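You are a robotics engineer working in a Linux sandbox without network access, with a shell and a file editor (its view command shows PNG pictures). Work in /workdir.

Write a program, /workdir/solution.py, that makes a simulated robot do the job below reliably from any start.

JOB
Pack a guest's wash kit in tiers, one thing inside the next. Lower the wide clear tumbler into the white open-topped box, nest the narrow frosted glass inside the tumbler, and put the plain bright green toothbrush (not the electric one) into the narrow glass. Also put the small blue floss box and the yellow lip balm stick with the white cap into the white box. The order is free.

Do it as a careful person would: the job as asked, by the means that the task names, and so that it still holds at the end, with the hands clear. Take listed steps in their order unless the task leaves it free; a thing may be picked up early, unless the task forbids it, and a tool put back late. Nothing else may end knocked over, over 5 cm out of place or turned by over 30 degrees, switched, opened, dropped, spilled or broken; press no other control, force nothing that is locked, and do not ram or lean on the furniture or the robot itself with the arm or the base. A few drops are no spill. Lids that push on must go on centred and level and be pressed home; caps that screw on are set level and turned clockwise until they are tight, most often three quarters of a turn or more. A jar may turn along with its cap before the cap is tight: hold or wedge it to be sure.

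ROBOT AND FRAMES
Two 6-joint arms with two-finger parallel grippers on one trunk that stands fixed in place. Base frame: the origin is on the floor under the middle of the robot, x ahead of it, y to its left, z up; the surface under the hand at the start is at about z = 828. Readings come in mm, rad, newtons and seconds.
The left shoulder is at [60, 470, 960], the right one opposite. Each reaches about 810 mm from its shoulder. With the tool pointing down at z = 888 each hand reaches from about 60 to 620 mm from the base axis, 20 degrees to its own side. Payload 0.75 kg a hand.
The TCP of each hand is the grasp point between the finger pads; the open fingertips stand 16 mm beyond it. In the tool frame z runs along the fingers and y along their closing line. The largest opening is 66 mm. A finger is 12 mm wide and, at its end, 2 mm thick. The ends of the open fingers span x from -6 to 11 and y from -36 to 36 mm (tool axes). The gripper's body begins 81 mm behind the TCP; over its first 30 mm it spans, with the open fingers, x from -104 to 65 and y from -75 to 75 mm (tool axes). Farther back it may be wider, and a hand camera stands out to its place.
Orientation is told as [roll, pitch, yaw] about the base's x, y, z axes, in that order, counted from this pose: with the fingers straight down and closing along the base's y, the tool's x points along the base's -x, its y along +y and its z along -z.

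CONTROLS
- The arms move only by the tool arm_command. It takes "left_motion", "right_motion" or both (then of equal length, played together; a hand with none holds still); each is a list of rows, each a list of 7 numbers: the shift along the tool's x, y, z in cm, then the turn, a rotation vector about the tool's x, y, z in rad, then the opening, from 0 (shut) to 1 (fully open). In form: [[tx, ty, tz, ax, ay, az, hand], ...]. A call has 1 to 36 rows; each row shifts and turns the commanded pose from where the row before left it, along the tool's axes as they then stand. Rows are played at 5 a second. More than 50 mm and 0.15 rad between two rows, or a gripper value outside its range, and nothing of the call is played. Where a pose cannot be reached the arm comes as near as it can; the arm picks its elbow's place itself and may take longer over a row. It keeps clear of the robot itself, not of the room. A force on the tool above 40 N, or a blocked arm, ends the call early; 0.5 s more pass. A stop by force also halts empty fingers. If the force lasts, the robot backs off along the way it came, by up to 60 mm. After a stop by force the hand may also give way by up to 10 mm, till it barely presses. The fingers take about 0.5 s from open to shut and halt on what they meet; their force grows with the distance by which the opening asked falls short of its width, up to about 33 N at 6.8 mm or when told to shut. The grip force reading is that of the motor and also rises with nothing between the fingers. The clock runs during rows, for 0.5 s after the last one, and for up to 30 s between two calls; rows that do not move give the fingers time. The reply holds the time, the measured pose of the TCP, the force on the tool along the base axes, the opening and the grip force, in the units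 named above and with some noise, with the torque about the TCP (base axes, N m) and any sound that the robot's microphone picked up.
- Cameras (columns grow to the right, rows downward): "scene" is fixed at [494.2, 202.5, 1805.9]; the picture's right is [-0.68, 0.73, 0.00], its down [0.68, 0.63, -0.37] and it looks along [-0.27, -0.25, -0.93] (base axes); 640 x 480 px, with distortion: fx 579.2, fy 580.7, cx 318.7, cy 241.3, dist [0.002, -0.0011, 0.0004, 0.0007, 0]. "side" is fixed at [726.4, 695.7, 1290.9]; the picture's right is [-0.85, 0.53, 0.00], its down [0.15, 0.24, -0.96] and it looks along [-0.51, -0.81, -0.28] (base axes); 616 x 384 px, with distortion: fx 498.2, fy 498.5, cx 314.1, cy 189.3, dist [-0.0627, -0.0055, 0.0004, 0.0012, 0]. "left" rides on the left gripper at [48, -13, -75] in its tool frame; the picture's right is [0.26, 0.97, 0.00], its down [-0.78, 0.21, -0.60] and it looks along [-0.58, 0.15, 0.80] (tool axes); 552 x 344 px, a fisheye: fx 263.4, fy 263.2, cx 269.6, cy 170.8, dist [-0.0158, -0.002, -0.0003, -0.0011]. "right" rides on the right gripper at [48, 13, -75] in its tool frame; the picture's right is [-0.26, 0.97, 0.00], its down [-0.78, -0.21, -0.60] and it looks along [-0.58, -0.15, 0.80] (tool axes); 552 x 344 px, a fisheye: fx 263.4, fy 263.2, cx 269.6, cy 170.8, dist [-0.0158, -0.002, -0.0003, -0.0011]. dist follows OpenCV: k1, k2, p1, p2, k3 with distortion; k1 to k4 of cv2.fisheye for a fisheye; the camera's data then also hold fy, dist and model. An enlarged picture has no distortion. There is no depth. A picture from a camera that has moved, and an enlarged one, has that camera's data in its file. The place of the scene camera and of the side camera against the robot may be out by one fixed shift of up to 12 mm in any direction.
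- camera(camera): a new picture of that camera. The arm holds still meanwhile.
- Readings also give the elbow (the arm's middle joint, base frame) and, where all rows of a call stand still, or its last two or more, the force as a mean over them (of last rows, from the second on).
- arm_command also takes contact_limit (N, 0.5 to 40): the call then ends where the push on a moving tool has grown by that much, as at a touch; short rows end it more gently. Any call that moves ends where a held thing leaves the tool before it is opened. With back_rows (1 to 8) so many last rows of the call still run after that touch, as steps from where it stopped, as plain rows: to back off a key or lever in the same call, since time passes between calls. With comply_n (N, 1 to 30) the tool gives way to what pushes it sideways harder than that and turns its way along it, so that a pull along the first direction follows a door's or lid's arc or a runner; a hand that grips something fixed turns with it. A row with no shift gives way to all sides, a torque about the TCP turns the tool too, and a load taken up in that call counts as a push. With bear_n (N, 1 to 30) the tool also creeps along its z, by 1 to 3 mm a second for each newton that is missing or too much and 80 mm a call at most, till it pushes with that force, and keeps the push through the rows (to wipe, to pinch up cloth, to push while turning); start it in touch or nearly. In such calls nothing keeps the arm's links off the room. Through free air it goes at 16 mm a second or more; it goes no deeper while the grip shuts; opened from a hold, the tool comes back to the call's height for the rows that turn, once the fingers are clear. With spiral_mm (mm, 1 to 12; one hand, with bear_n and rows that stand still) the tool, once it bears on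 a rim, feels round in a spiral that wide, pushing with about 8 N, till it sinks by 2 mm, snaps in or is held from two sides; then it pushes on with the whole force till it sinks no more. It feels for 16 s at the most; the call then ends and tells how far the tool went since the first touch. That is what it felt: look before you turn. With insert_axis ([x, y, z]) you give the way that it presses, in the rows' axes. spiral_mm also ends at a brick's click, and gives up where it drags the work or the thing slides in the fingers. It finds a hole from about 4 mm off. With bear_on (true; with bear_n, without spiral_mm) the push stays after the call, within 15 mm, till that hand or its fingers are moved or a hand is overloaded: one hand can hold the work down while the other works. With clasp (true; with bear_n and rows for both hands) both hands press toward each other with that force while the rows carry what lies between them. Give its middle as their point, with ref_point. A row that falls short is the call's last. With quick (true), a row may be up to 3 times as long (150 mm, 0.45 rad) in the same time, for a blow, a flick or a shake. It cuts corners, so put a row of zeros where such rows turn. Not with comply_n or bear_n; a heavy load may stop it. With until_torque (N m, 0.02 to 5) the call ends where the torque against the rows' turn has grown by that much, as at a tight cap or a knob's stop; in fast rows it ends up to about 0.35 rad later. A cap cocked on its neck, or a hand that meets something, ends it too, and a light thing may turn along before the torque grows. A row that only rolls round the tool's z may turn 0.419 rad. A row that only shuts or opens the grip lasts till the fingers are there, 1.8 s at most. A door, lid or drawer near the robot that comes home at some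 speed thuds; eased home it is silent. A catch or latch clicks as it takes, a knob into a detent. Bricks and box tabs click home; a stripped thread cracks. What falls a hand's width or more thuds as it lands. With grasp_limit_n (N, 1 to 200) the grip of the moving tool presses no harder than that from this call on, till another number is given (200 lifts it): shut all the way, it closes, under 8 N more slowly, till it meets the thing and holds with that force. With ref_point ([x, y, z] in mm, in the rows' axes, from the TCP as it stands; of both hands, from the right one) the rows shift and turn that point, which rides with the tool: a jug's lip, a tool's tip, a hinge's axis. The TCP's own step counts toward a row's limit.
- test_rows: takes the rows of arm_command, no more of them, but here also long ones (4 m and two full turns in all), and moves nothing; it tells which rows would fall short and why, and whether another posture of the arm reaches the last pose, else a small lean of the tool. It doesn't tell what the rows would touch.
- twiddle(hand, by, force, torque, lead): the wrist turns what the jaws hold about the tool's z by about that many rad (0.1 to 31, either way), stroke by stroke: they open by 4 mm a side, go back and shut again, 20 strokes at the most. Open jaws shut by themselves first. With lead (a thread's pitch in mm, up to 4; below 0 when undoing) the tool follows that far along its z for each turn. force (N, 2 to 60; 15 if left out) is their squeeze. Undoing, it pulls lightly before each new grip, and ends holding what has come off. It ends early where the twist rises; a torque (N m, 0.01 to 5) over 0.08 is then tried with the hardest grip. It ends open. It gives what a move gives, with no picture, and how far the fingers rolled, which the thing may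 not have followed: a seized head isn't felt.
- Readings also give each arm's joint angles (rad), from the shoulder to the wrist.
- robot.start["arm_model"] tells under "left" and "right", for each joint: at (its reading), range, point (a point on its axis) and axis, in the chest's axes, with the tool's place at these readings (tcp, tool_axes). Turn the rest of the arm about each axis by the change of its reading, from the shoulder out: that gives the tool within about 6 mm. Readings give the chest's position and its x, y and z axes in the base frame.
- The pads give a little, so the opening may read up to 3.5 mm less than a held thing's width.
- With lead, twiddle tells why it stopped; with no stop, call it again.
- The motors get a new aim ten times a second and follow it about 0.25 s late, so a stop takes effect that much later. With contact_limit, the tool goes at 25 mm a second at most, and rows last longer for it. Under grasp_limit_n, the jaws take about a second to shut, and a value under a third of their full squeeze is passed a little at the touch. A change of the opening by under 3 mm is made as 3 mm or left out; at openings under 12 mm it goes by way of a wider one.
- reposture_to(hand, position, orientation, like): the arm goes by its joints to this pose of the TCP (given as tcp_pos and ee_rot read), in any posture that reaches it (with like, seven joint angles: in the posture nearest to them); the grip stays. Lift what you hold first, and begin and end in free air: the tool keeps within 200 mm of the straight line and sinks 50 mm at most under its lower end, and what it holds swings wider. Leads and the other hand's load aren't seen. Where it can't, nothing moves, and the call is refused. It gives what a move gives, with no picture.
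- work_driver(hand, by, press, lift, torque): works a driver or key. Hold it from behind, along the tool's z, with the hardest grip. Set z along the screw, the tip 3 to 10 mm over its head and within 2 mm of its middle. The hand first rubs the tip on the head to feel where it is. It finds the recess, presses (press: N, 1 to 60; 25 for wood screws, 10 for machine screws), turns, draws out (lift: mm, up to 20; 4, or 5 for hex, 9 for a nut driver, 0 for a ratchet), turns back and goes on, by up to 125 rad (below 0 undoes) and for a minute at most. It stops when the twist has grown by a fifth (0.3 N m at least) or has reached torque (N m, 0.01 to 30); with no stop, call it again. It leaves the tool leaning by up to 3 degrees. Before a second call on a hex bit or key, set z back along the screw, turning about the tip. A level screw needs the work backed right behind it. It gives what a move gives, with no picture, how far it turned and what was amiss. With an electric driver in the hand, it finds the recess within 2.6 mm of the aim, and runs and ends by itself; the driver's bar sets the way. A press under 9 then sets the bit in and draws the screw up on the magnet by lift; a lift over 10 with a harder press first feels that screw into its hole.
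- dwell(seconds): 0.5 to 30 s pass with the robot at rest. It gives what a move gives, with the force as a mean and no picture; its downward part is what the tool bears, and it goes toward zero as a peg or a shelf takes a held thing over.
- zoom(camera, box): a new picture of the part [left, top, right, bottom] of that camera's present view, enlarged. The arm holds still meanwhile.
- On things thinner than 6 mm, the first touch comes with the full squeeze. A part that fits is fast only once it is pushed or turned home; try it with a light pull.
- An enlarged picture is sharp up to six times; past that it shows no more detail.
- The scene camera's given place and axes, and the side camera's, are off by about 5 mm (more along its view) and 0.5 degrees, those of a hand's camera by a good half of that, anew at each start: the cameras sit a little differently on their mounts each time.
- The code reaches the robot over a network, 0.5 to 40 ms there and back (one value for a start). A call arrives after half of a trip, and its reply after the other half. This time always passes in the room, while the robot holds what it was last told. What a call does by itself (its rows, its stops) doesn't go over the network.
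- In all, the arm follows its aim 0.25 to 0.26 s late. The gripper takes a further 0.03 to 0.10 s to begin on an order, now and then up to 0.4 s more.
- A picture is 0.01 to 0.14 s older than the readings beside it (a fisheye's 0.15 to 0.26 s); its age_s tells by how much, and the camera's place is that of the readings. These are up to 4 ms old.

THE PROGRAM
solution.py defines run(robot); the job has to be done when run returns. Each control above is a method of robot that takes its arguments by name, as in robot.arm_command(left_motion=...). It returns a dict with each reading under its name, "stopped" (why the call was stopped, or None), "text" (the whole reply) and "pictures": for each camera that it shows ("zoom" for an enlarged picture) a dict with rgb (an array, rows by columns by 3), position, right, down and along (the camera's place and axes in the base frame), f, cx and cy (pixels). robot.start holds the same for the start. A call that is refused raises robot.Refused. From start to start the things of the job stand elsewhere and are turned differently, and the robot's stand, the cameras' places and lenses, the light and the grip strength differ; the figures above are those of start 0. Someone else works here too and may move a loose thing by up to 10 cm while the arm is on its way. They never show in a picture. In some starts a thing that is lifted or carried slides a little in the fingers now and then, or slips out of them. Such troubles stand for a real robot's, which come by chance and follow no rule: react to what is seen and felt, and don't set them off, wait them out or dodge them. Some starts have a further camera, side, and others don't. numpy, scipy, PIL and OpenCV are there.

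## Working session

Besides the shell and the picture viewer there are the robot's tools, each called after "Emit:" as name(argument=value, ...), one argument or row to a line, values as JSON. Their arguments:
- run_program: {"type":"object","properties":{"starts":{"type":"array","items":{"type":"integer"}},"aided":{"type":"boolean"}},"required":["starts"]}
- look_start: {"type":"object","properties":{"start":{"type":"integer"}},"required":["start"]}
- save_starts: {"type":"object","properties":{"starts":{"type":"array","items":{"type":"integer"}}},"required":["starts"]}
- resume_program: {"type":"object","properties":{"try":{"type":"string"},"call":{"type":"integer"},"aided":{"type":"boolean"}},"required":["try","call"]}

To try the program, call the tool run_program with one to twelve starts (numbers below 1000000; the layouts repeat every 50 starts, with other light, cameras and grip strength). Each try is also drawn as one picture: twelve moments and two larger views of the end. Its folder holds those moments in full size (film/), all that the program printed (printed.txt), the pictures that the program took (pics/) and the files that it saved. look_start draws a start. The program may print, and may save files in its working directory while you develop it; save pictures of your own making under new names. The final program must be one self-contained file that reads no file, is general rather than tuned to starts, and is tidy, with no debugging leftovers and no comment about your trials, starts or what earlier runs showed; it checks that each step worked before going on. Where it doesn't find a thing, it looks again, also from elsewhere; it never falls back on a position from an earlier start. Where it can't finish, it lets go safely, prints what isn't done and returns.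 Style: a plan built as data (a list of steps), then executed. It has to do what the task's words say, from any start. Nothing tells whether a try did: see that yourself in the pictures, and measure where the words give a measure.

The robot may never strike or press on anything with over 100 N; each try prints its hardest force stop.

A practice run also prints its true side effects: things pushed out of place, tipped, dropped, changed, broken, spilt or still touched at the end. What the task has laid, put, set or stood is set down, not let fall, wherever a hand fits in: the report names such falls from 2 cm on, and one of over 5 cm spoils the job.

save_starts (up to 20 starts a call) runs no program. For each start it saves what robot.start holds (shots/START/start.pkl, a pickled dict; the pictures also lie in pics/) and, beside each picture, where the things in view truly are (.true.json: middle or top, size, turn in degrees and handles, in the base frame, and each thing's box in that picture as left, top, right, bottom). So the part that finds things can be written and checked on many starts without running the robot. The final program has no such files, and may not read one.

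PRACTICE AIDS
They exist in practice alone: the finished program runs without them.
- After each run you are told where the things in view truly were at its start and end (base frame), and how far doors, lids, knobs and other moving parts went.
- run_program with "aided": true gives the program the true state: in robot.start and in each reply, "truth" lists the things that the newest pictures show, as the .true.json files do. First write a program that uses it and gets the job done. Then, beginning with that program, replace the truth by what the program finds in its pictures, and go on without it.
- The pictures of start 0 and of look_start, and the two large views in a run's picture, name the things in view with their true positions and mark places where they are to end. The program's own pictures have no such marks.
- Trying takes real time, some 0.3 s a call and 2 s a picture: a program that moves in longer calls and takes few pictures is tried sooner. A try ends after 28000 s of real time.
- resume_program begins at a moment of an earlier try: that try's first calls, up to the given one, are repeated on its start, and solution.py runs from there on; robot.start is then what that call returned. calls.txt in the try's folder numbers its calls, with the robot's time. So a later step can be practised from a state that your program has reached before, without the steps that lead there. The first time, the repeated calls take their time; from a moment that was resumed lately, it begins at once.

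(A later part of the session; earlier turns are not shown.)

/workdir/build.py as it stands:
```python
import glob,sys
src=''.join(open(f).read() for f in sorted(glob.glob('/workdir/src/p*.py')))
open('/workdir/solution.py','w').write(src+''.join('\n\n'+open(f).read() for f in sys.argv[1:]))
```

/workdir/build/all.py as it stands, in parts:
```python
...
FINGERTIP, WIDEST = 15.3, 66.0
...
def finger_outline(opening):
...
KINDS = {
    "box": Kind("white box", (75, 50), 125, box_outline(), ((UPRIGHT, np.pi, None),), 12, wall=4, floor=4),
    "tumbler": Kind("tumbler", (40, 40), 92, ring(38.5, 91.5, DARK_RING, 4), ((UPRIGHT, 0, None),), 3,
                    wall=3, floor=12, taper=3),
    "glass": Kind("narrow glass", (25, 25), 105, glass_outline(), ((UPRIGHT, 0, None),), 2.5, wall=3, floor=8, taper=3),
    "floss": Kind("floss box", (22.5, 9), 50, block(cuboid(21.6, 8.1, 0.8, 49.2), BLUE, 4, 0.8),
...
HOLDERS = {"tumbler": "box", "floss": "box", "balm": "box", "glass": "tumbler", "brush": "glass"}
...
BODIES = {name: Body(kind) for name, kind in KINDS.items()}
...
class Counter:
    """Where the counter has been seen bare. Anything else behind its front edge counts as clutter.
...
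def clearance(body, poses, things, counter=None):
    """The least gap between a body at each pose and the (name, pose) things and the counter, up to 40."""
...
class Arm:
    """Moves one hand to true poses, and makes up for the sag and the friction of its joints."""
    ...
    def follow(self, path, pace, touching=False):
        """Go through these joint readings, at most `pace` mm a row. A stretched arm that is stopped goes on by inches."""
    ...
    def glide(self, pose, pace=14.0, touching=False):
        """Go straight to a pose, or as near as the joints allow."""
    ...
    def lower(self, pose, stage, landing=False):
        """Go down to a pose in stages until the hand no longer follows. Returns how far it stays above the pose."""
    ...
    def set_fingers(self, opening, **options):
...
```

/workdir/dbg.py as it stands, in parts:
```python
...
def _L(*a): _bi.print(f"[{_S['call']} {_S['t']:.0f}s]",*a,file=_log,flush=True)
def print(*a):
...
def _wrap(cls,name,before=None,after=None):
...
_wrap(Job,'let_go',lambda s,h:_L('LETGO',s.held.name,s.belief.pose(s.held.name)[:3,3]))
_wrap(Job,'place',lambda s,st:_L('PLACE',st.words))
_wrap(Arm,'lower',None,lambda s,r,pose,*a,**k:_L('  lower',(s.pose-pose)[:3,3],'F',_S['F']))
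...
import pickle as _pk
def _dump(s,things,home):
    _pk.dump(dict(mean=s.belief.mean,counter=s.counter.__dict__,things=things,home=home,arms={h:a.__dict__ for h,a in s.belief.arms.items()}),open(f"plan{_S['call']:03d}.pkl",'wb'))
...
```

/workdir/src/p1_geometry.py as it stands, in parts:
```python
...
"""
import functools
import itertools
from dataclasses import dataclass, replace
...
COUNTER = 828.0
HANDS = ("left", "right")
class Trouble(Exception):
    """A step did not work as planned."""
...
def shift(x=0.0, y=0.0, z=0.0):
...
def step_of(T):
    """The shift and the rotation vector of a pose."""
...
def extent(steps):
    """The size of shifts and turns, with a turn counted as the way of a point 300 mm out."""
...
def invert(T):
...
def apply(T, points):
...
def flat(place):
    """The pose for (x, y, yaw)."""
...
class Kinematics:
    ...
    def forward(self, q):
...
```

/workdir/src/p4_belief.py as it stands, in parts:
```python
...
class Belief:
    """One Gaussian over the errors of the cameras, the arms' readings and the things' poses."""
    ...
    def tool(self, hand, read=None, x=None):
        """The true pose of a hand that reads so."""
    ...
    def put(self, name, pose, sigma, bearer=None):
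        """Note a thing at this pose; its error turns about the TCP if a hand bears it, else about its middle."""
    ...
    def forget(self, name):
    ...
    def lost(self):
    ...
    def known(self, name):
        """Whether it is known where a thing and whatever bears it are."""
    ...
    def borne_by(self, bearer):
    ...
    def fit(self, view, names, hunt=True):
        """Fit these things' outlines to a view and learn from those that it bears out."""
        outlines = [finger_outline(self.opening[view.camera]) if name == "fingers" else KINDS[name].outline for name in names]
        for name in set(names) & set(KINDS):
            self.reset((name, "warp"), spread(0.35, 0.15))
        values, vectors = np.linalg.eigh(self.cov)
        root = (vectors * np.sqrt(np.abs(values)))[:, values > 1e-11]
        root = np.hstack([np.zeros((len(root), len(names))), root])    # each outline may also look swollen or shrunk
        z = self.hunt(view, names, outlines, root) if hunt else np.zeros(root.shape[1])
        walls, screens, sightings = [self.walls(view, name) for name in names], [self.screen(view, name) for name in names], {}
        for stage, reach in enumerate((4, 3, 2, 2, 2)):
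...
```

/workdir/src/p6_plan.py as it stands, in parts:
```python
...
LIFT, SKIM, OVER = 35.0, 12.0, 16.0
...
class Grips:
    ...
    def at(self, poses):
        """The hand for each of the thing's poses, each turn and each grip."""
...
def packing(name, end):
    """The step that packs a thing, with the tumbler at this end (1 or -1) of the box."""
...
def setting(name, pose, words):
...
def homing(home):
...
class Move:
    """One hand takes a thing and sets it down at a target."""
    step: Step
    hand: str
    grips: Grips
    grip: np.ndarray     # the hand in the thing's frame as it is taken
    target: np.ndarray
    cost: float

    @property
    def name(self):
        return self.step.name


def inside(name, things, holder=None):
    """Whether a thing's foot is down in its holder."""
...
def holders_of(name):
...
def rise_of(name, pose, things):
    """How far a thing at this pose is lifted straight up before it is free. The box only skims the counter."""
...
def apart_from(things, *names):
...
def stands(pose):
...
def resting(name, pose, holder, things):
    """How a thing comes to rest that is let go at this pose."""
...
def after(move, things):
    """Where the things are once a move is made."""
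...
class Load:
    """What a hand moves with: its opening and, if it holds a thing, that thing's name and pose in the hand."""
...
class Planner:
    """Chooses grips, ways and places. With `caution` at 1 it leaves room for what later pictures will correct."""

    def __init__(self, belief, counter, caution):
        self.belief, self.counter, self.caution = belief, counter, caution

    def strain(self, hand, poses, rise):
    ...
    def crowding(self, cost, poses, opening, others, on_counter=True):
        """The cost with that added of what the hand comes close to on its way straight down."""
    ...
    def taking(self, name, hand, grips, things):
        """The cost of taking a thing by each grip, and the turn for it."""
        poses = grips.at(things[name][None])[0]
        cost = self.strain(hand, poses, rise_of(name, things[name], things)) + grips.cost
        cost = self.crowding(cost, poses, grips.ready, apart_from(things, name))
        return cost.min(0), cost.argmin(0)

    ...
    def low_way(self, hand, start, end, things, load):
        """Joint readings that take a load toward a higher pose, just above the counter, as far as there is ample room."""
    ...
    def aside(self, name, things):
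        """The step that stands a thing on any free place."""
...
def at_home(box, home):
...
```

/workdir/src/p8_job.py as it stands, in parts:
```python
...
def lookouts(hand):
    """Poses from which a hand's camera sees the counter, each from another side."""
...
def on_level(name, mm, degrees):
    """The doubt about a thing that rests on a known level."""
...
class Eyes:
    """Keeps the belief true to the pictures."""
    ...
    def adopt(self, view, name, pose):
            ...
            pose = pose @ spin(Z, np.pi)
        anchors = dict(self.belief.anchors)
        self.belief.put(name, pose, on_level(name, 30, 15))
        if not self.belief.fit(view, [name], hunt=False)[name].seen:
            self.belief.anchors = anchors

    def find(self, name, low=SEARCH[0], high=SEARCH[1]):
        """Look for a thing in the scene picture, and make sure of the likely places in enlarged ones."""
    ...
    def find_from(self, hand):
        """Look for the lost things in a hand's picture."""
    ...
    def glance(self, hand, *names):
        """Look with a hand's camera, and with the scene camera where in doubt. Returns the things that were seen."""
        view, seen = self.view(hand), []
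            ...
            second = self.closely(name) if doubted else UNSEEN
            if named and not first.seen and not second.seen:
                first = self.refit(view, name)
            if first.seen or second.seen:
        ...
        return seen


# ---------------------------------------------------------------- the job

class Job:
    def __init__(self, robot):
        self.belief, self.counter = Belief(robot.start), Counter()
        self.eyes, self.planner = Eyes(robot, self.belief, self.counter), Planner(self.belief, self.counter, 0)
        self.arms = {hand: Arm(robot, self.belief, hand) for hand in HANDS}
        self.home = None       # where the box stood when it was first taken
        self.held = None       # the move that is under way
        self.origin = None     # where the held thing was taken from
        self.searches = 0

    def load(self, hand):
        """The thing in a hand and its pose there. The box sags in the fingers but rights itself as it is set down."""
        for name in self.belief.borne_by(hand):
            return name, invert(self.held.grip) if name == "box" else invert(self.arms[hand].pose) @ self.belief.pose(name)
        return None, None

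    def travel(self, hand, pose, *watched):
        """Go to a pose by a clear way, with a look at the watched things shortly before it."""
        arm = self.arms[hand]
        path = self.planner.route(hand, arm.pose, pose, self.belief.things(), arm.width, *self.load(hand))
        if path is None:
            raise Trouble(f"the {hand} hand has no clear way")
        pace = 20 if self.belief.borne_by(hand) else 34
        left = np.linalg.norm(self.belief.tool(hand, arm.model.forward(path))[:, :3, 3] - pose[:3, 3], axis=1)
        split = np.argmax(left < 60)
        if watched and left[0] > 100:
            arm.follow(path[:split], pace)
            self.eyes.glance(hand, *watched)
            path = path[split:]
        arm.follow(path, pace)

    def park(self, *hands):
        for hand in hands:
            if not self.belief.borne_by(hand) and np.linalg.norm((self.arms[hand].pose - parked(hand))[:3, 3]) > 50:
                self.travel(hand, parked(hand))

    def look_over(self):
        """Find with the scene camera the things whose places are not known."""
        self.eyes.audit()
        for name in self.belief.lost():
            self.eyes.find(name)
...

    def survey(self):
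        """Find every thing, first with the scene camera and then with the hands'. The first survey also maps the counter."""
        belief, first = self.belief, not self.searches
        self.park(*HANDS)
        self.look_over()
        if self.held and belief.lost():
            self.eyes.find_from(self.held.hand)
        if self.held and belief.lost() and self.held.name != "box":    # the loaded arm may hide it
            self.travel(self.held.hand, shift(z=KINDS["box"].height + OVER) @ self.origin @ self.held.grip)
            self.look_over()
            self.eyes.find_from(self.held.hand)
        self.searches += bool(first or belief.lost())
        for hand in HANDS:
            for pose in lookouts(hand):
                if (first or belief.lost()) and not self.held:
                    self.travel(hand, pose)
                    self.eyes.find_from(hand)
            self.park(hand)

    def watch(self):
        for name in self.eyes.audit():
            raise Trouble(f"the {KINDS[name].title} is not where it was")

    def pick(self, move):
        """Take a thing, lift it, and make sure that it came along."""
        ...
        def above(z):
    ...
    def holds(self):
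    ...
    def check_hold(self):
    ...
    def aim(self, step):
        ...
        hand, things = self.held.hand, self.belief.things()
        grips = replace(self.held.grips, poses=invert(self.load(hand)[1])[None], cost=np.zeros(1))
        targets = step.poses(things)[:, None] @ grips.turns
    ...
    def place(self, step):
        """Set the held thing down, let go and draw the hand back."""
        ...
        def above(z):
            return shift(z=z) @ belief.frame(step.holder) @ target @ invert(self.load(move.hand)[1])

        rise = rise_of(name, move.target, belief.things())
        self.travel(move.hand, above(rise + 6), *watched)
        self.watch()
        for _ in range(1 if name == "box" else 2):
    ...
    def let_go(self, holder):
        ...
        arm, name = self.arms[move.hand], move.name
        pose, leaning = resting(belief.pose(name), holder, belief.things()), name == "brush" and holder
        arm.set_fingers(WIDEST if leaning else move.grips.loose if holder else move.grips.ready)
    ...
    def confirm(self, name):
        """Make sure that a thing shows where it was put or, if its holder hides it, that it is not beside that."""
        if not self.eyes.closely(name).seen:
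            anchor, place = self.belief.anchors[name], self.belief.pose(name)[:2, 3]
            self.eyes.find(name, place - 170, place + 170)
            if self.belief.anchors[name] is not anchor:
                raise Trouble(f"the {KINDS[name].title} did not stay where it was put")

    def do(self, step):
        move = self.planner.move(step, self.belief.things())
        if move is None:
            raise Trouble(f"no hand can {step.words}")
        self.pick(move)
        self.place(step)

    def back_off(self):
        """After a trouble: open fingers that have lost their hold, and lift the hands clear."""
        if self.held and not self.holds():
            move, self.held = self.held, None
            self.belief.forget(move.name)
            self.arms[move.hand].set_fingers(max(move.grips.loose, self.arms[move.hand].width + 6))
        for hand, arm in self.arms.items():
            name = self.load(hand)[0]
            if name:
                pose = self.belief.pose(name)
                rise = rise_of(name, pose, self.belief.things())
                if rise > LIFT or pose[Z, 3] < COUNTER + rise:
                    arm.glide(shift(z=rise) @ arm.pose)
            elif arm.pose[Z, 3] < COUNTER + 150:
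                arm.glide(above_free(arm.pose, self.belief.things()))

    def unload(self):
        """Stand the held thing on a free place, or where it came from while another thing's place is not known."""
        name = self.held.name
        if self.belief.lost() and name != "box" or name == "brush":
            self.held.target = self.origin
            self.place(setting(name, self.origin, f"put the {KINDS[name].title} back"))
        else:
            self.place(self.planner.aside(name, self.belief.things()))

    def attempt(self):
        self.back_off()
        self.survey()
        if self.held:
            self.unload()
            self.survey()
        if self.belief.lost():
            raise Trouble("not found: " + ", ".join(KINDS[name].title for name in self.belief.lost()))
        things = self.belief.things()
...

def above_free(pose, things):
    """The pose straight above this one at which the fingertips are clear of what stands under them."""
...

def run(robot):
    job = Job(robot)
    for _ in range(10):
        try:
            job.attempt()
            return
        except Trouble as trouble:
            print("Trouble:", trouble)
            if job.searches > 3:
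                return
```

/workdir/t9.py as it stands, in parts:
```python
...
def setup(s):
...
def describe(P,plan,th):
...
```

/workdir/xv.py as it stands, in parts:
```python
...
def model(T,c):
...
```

```bash
cd /workdir && python3 - <<'E'
def sub(a,b,n=1):
    global s
    assert s.count(a)==n,(a,s.count(a)); s=s.replace(a,b)
def between(a,b,new):
    global s
    i=s.index(a); j=s.index(b,i) if b else len(s); s=s[:i]+new+s[j:]
f='src/p6_plan.py'; s=open(f).read()
sub('''    def __init__(self, belief, counter, caution):
        self.belief, self.counter, self.caution = belief, counter, caution
''','''    def __init__(self, belief, counter, caution, failures=()):
        self.belief, self.counter, self.caution = belief, counter, caution
        self.failures = failures    # (name, hand, its pose) of the grips that have led to trouble
''')
sub('''        cost = self.crowding(cost, poses, grips.ready, apart_from(things, name))
''','''        cost = cost + sum(2.0 * (extent(step_of(invert(pose) @ poses)) < 130) for *who, pose in self.failures if who == [name, hand])
        cost = self.crowding(cost, poses, grips.ready, apart_from(things, name))
''')
open(f,'w').write(s)

f='src/p4_belief.py'; s=open(f).read()
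sub('''        outlines = [finger_outline(''','''        if not names:
            return {}
        outlines = [finger_outline(''')
open(f,'w').write(s)

f='src/p1_geometry.py'; s=open(f).read()
sub("import functools\n","import contextlib\nimport functools\n")
open(f,'w').write(s)

f='src/p8_job.py'; s=open(f).read()
sub('''        anchors = dict(self.belief.anchors)
        self.belief.put(name, pose, on_level(name, 30, 15))
''','''        anchors, boxed = dict(self.belief.anchors), name != "box" and inside(name, {**self.belief.things(), name: pose}, "box")
        self.belief.put(name, shift(z=KINDS["box"].floor * boxed) @ pose, on_level(name, 30, 15), "box" if boxed else None)
''')
sub('''            if named and not first.seen and not second.seen:
''','''            if named and not first.seen and not second.seen and not (standing and second.missing):
''')
between("class Job:","    def park(self",'''class Job:
    def __init__(self, robot):
        self.belief, self.counter, self.failures = Belief(robot.start), Counter(), []
        self.eyes, self.planner = Eyes(robot, self.belief, self.counter), Planner(self.belief, self.counter, 0, self.failures)
        self.arms = {hand: Arm(robot, self.belief, hand) for hand in HANDS}
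        self.home = None       # where the box stood when it was first taken
        self.held = None       # the move whose thing is in a hand
        self.origin = None     # where that thing was taken from
        self.mapped = False    # whether the hands' cameras have looked over the counter
        self.vain_searches = 0

    def load(self, hand):
        """What a hand carries. The box sags in the fingers, but rights itself as it is set down."""
        arm = self.arms[hand]
        for name in self.belief.borne_by(hand):
            return Load(arm.width, name, invert(self.held.grip) if name == "box" else invert(arm.pose) @ self.belief.pose(name))
        return Load(arm.width)

    def route(self, hand, start, end):
        return self.planner.route(hand, start, end, self.belief.things(), self.load(hand))[1]

    def travel(self, hand, pose, *watched):
        """Go to a pose by a clear way, with a look at the watched things shortly before it."""
        arm = self.arms[hand]
        path, pace = self.route(hand, arm.pose, pose), CARRYING if self.belief.borne_by(hand) else FREE
        if path is None:
            raise Trouble(f"the {hand} hand has no clear way")
        left = np.linalg.norm(self.belief.tool(hand, arm.model.forward(path))[:, :3, 3] - pose[:3, 3], axis=1)
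        split = np.argmax(left < 60)
        if watched and left[0] > 100:
            arm.follow(path[:split], pace)
            self.eyes.glance(hand, *watched)
            path = path[split:]
        arm.follow(path, pace)

    def carry_low(self, hand, pose):
        """Take the held thing toward a higher pose just above the counter, where a fall does least harm."""
        arm = self.arms[hand]
        path = self.planner.low_way(hand, arm.pose, pose, self.belief.things(), self.load(hand))
        for count in range(len(path), 5, -3):
            if self.route(hand, self.belief.tool(hand, arm.model.forward(path[count - 1])), pose) is not None:
                arm.follow(path[:count], CARRYING)
                self.check_hold()
                return self.watch()

''')
between("    def survey(self","    def watch(self",'''    def survey(self):
        """Find every thing, first with the scene camera and then with the hands'. The first survey also maps the counter."""
        belief = self.belief
        self.park(*HANDS)
        self.look_over()
        if self.held and belief.lost():
            self.eyes.find_from(self.held.hand)
        if self.held and belief.lost() and self.held.name != "box":    # the loaded arm may hide it
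            self.travel(self.held.hand, shift(z=KINDS["box"].height + OVER) @ self.origin @ self.held.grip)
            self.look_over()
            self.eyes.find_from(self.held.hand)
        if not self.held and self.vain_searches < SEARCHES:
            for hand in HANDS:
                for pose in lookouts(hand):
                    if not self.mapped or belief.lost():
                        self.travel(hand, pose)
                        self.eyes.find_from(hand)
                self.park(hand)
            self.mapped, self.vain_searches = True, self.vain_searches + bool(belief.lost())

''')
sub("self.load(hand)[1]","self.load(hand).pose")
sub("self.load(move.hand)[1]","self.load(move.hand).pose")
sub("name = self.load(hand)[0]","name = self.load(hand).name")
sub('''        self.travel(move.hand, above(rise + 6), *watched)
''','''        if step.holder and not inside(name, belief.things(), "box"):
            self.carry_low(move.hand, above(rise + 6))
        self.travel(move.hand, above(rise + 6), *watched)
''')
sub("resting(belief.pose(name), holder,","resting(name, belief.pose(name), holder,")
sub('''            anchor, place = self.belief.anchors[name], self.belief.pose(name)[:2, 3]
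            self.eyes.find(name, place - 170, place + 170)
            if self.belief.anchors[name] is not anchor:
''','''            bearer, place = self.belief.anchors[name].bearer, self.belief.pose(name)[:2, 3]
            self.eyes.find(name, place - 170, place + 170)
            if self.belief.anchors[name].bearer != bearer:
''')
between("    def do(self","def above_free(",'''    def do(self, step):
        move = self.planner.move(step, self.belief.things())
        if move is None:
            raise Trouble(f"no hand can {step.words}")
        self.failures.append((move.name, move.hand, self.belief.pose(move.name) @ move.grip))
        self.pick(move)
        self.place(step)
        self.failures.pop()

    def back_off(self):
        """After a trouble: open fingers that have lost their hold, and lift the hands clear."""
        belief = self.belief
        if self.held and not self.holds():
            move, things = self.held, belief.things()
            holder = move.step.holder if move.step.holder in things else None
            if holder and inside(move.name, {**things, move.name: resting(move.name, things[move.name], holder, things)}):
                self.let_go(holder)
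            else:
                self.held = None
                belief.forget(move.name)
                self.arms[move.hand].set_fingers(min(WIDEST, max(move.grips.loose, self.arms[move.hand].width + 6)))
        for hand, arm in self.arms.items():
            name = self.load(hand).name
            if name:
                pose = belief.pose(name)
                rise = rise_of(name, pose, belief.things())
                if rise > LIFT or pose[Z, 3] < COUNTER + rise / 2:
                    arm.glide(shift(z=rise) @ arm.pose)
            elif arm.pose[Z, 3] < COUNTER + 150:
                arm.glide(above_free(arm.pose, belief.things()))

    def unload(self):
        """Stand the held thing on a free place, or put it back while another thing's place is not known."""
        name = self.held.name
        if self.belief.lost() and name != "box" or not stands(self.origin):
            self.held.target = self.origin
            self.held.step = setting(name, self.origin, f"put the {KINDS[name].title} back")
        else:
            self.held.step = self.planner.aside(name, self.belief.things())
        self.place(self.held.step)

    def plan(self):
        """The list of steps that are left, for the things that have been found."""
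        things = self.belief.things()
        if self.belief.lost() and (self.vain_searches < SEARCHES or "box" not in things):
            raise Trouble("not found: " + ", ".join(KINDS[name].title for name in self.belief.lost()))
        todo = [name for name in HOLDERS if not inside(name, things) and set(things) >= {name, *holders_of(name)}]
        for caution, names in [(1, todo), (0, todo), (0, [])]:
            plan = Planner(self.belief, self.counter, caution, self.failures).plan(things, things["box"] if self.home is None else self.home, names)
            if plan is not None:
                return plan
        return []

    def attempt(self):
        """Set right what a trouble has left, then plan what remains and do it."""
        self.back_off()
        self.survey()
        if self.held:
            self.held.retries += 1
            if self.held.retries == 1 and not self.belief.lost():
                self.place(self.held.step)
            else:
                self.unload()
            self.survey()
        plan = self.plan()
        print("Plan:", "; ".join(step.words for step in plan))
        for step in plan:
            self.do(step)
        self.park(*HANDS)
        self.watch()
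        for name in self.belief.things():
            self.confirm(name)

    def withdraw(self):
        """Set down whatever is held, if need be on what lies straight below it, and clear the hands."""
        with contextlib.suppress(Trouble):
            self.back_off()
            if self.held:
                self.unload()
        with contextlib.suppress(Trouble):
            if self.held:
                arm = self.arms[self.held.hand]
                arm.lower(shift(z=COUNTER - 5 - self.belief.pose(self.held.name)[Z, 3]) @ arm.pose, 10)
                self.let_go(None)
        with contextlib.suppress(Trouble):
            self.back_off()
            self.park(*HANDS)

    def undone(self):
        things = self.belief.things()
        left = [packing(name, 1).words for name in HOLDERS if not inside(name, things)]
        astray = self.home is not None and not ("box" in things and at_home(things["box"], self.home))
        return left + [homing(self.home).words] if astray else left


''')
between("def run(robot",None,'''def run(robot):
    job = Job(robot)
    for _ in range(ATTEMPTS):
        try:
            job.attempt()
            break
        except (Trouble, robot.Refused) as trouble:
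            print("Trouble:", trouble)
    else:
        job.withdraw()
    print("Not done: " + "; ".join(job.undone()) if job.undone() else "The wash kit is packed.")
''')
sub('''# ---------------------------------------------------------------- the job
''','''# ---------------------------------------------------------------- the job

ATTEMPTS, SEARCHES = 14, 2
CARRYING, FREE = 20.0, 34.0    # mm a row

''')
open(f,'w').write(s)
f='src/p6_plan.py'; s=open(f).read()
sub('''    cost: float

    @property
    def name(self):''','''    cost: float
    retries: int = 0

    @property
    def name(self):''')
open(f,'w').write(s)
f='dbg.py'; s=open(f).read()
sub("def _dump(s,things,home):","def _dump(s,things,home,todo):")
sub("_wrap(Job,'place',","_wrap(Job,'carry_low',None,lambda s,r,h,p:_L('  low until',s.arms[h].pose[:3,3],'of',p[:3,3]))\n_wrap(Job,'place',")
open(f,'w').write(s)
E
cat > t21.py <<'E'
from t9 import *
# fallen things at random places, box at its station with the tumbler in
rng=np.random.default_rng(int(sys.argv[1]))
for s in map(int,sys.argv[2:]):
    x=setup(s)
    if not x: continue
    b,c,th=x; P=Planner(b,c,1); home=th['box']; plan=P.plan(th,home,list(HOLDERS))
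    for st in plan:
        if st.name=='floss': break
        th=after(P.move(st,th),th)
    for name,ri in (('floss',1),('balm',1),('floss',2)):
        for _ in range(200):
            u=rng.random(); p=(1-u)*th[name][:2,3]+u*th['box'][:2,3]+rng.normal(0,25,2)
            T=shift(z=COUNTER)@flat([*p,rng.uniform(0,6.28)])@KINDS[name].rests[ri][0]
            if clearance(BODIES[name],T[None],apart_from(th,name))[0]>3 and c.at(c.room,apply(T,BODIES[name].points)).min()>0 and not inside(name,{**th,name:T},'box'): break
        t={**th,name:T}; t0=time.time(); todo=[n for n in HOLDERS if not inside(n,t)]
        for caution in (1,0):
            pl=Planner(b,c,caution).plan(t,home,todo)
            if pl: break
        print(s,name,ri,'gap %.0f'%clearance(BODIES[name],T[None],apart_from(th,name))[0],caution,f'{time.time()-t0:.0f}s',pl and describe(Planner(b,c,caution),pl,t)[:130],flush=True)
E
(timeout 570 python3 t21.py 1 0 4 8 12 16 > /tmp/a.txt 2>&1 &  timeout 570 python3 t21.py 2 1 5 9 13 17 > /tmp/b.txt 2>&1; wait); cat /tmp/a.txt /tmp/b.txt | cut -c1-170
```

```text
0 floss 1 gap 8 1 50s box@400,300,87 l0:3 | flo@433,121 l90:4 | flo@400,160 l60:6 | flo l0:8 | bal@360,40 r30:2 | bal l10:4 | gla@380,80 r50:3 | gla l10
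0 balm 1 gap 9 1 20s flo l0:6 | bal@420,120 l40:3 | bal l10:4 | gla@380,80 r50:3 | gla l10:3 | box@420,140,26 l0:3 | box@500,65,-3 l20:3 | bru l70:3
0 floss 2 gap 26 1 58s flo@420,120 l50:4 | flo l0:10 | bal@360,40 r30:2 | bal l10:4 | gla@380,80 r50:3 | gla l10:3 | box@420,140,26 l0:3 | box@500,65,-3 
4 floss 1 gap 20 1 29s flo@349,57 l60:4 | flo@360,-60 l60:4 | flo r0:7 | bal r0:5 | gla r20:4 | box@515,-15,-130 r40:6 | bru r70:4
4 balm 1 gap 14 1 20s flo r0:6 | bal@360,-260 r60:7 | bal r10:7 | gla r20:4 | box@515,-15,-130 r40:6 | bru r70:4
4 floss 2 gap 32 1 50s box@500,-200,170 r0:4 | flo@360,-60 r50:3 | flo r0:7 | bal r10:5 | gla r30:4 | box@515,-15,-130 r40:5 | bru r70:4
8 floss 1 gap 40 1 51s flo@380,-160 r40:6 | flo r0:8 | bal r10:4 | gla r20:4 | box@585,-73,-94 r40:5 | bru r70:4
8 balm 1 gap 31 1 47s flo@360,-60 l30:2 | flo r0:6 | bal@444,47 r120:7 | bal@400,-60 l40:3 | bal r10:4 | gla r20:4 | box@585,-73,-94 r40:5 | bru r70:4
8 floss 2 gap 6 0 115s box@500,-220,-109 r10:4 | flo@382,44 r90:11 | flo@400,-160 r40:4 | flo r0:8 | bal r10:5 | gla r30:5 | box@585,-73,-94 r40:4 | bru 
12 floss 1 gap 13 1 21s flo@336,30 l120:4 | flo@360,-60 l50:11 | flo r0:6 | bal r10:4 | gla r20:4 | box@511,-60,-59 r30:4 | bru r60:3
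1 floss 1 gap 40 1 66s box@420,260,-111 l0:3 | flo@386,80 l105:4 | flo@400,120 r40:13 | flo l0:10 | bal@420,20 r30:2 | bal l20:4 | gla@400,20 r30:2 | gla
1 balm 1 gap 39 1 51s flo l0:6 | bal@460,200 l60:9 | bal l10:5 | gla@400,20 r30:2 | gla l20:4 | box@433,32,-171 l40:5 | bru r70:3
1 floss 2 gap 17 0 40s None
5 floss 1 gap 40 1 30s flo@444,34 l90:4 | flo@380,-60 l40:4 | flo r0:7 | bal r10:4 | gla r30:4 | box@551,0,-166 r50:12 | bru r70:5
5 balm 1 gap 27 1 61s flo@360,-60 l30:2 | flo r0:6 | bal@375,61 r105:5 | bal@480,-160 r60:9 | bal r10:5 | gla r30:4 | box@551,0,-166 r50:12 | bru r70:5
5 floss 2 gap 4 1 26s flo@400,-160 r40:3 | flo r0:10 | bal r10:4 | gla r30:4 | box@551,0,-166 r50:12 | bru r70:5
9 floss 1 gap 40 1 22s flo@435,100 l90:4 | flo@420,220 l60:5 | flo l0:10 | bal@420,20 r30:2 | bal l20:4 | gla@400,20 r30:2 | gla l20:4 | box@511,77,171 l
9 balm 1 gap 40 1 39s flo l0:6 | bal@452,113 l105:4 | bal@420,240 l40:3 | bal l10:4 | gla@400,20 r30:2 | gla l20:4 | box@511,77,171 l10:13 | bru l50:5
9 floss 2 gap 40 1 16s flo@420,220 l50:3 | flo l0:6 | bal@420,20 r30:2 | bal l20:4 | gla@400,20 r30:2 | gla l20:4 | box@511,77,171 l10:13 | bru l50:5
13 floss 1 gap 13 1 58s box@500,-260,6 r0:3 | flo@371,-3 r105:5 | flo@400,-120 l50:5 | flo r0:9 | bal r0:4 | gla r40:13 | box@566,-125,97 r30:4 | bru r70:
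```

```bash
cd /workdir && python3 - <<'E'
def sub(a,b,n=1):
    global s
    assert s.count(a)==n,(a,s.count(a)); s=s.replace(a,b)
f='src/p8_job.py'; s=open(f).read()
sub('''        for caution, names in [(1, todo), (0, todo), (0, [])]:
            plan = Planner(self.belief, self.counter, caution, self.failures).plan(things, things["box"] if self.home is None else self.home, names)
''','''        but_one = [[name for name in todo if stuck not in [name, *holders_of(name)]] for stuck in todo[::-1]]
        home = things["box"] if self.home is None else self.home
        for caution, names in [(1, todo)] + [(0, names) for names in [todo, *but_one, []]]:
            plan = Planner(self.belief, self.counter, caution, self.failures).plan(things, home, names)
''')
sub('''        """The list of steps that are left, for the things that have been found."""''','''        """The list of steps that are left, for the things that have been found; failing that, for as many as can be packed."""''')
sub('''        """Set right what a trouble has left, then plan what remains and do it."""''','''        """Set right what a trouble has left, then plan what remains and do it. Returns whether there was any step to do."""''')
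sub('''        for name in self.belief.things():
            self.confirm(name)
''','''        for name in self.belief.things():
            self.confirm(name)
        return bool(plan)
''')
sub('''            job.attempt()
            break
''','''            if not job.attempt() or not job.undone():
                break
''')
open(f,'w').write(s)
E
python3 build.py dbg.py && python3 -m pyflakes solution.py 2>/dev/null | head
```

```text
(no output)
```

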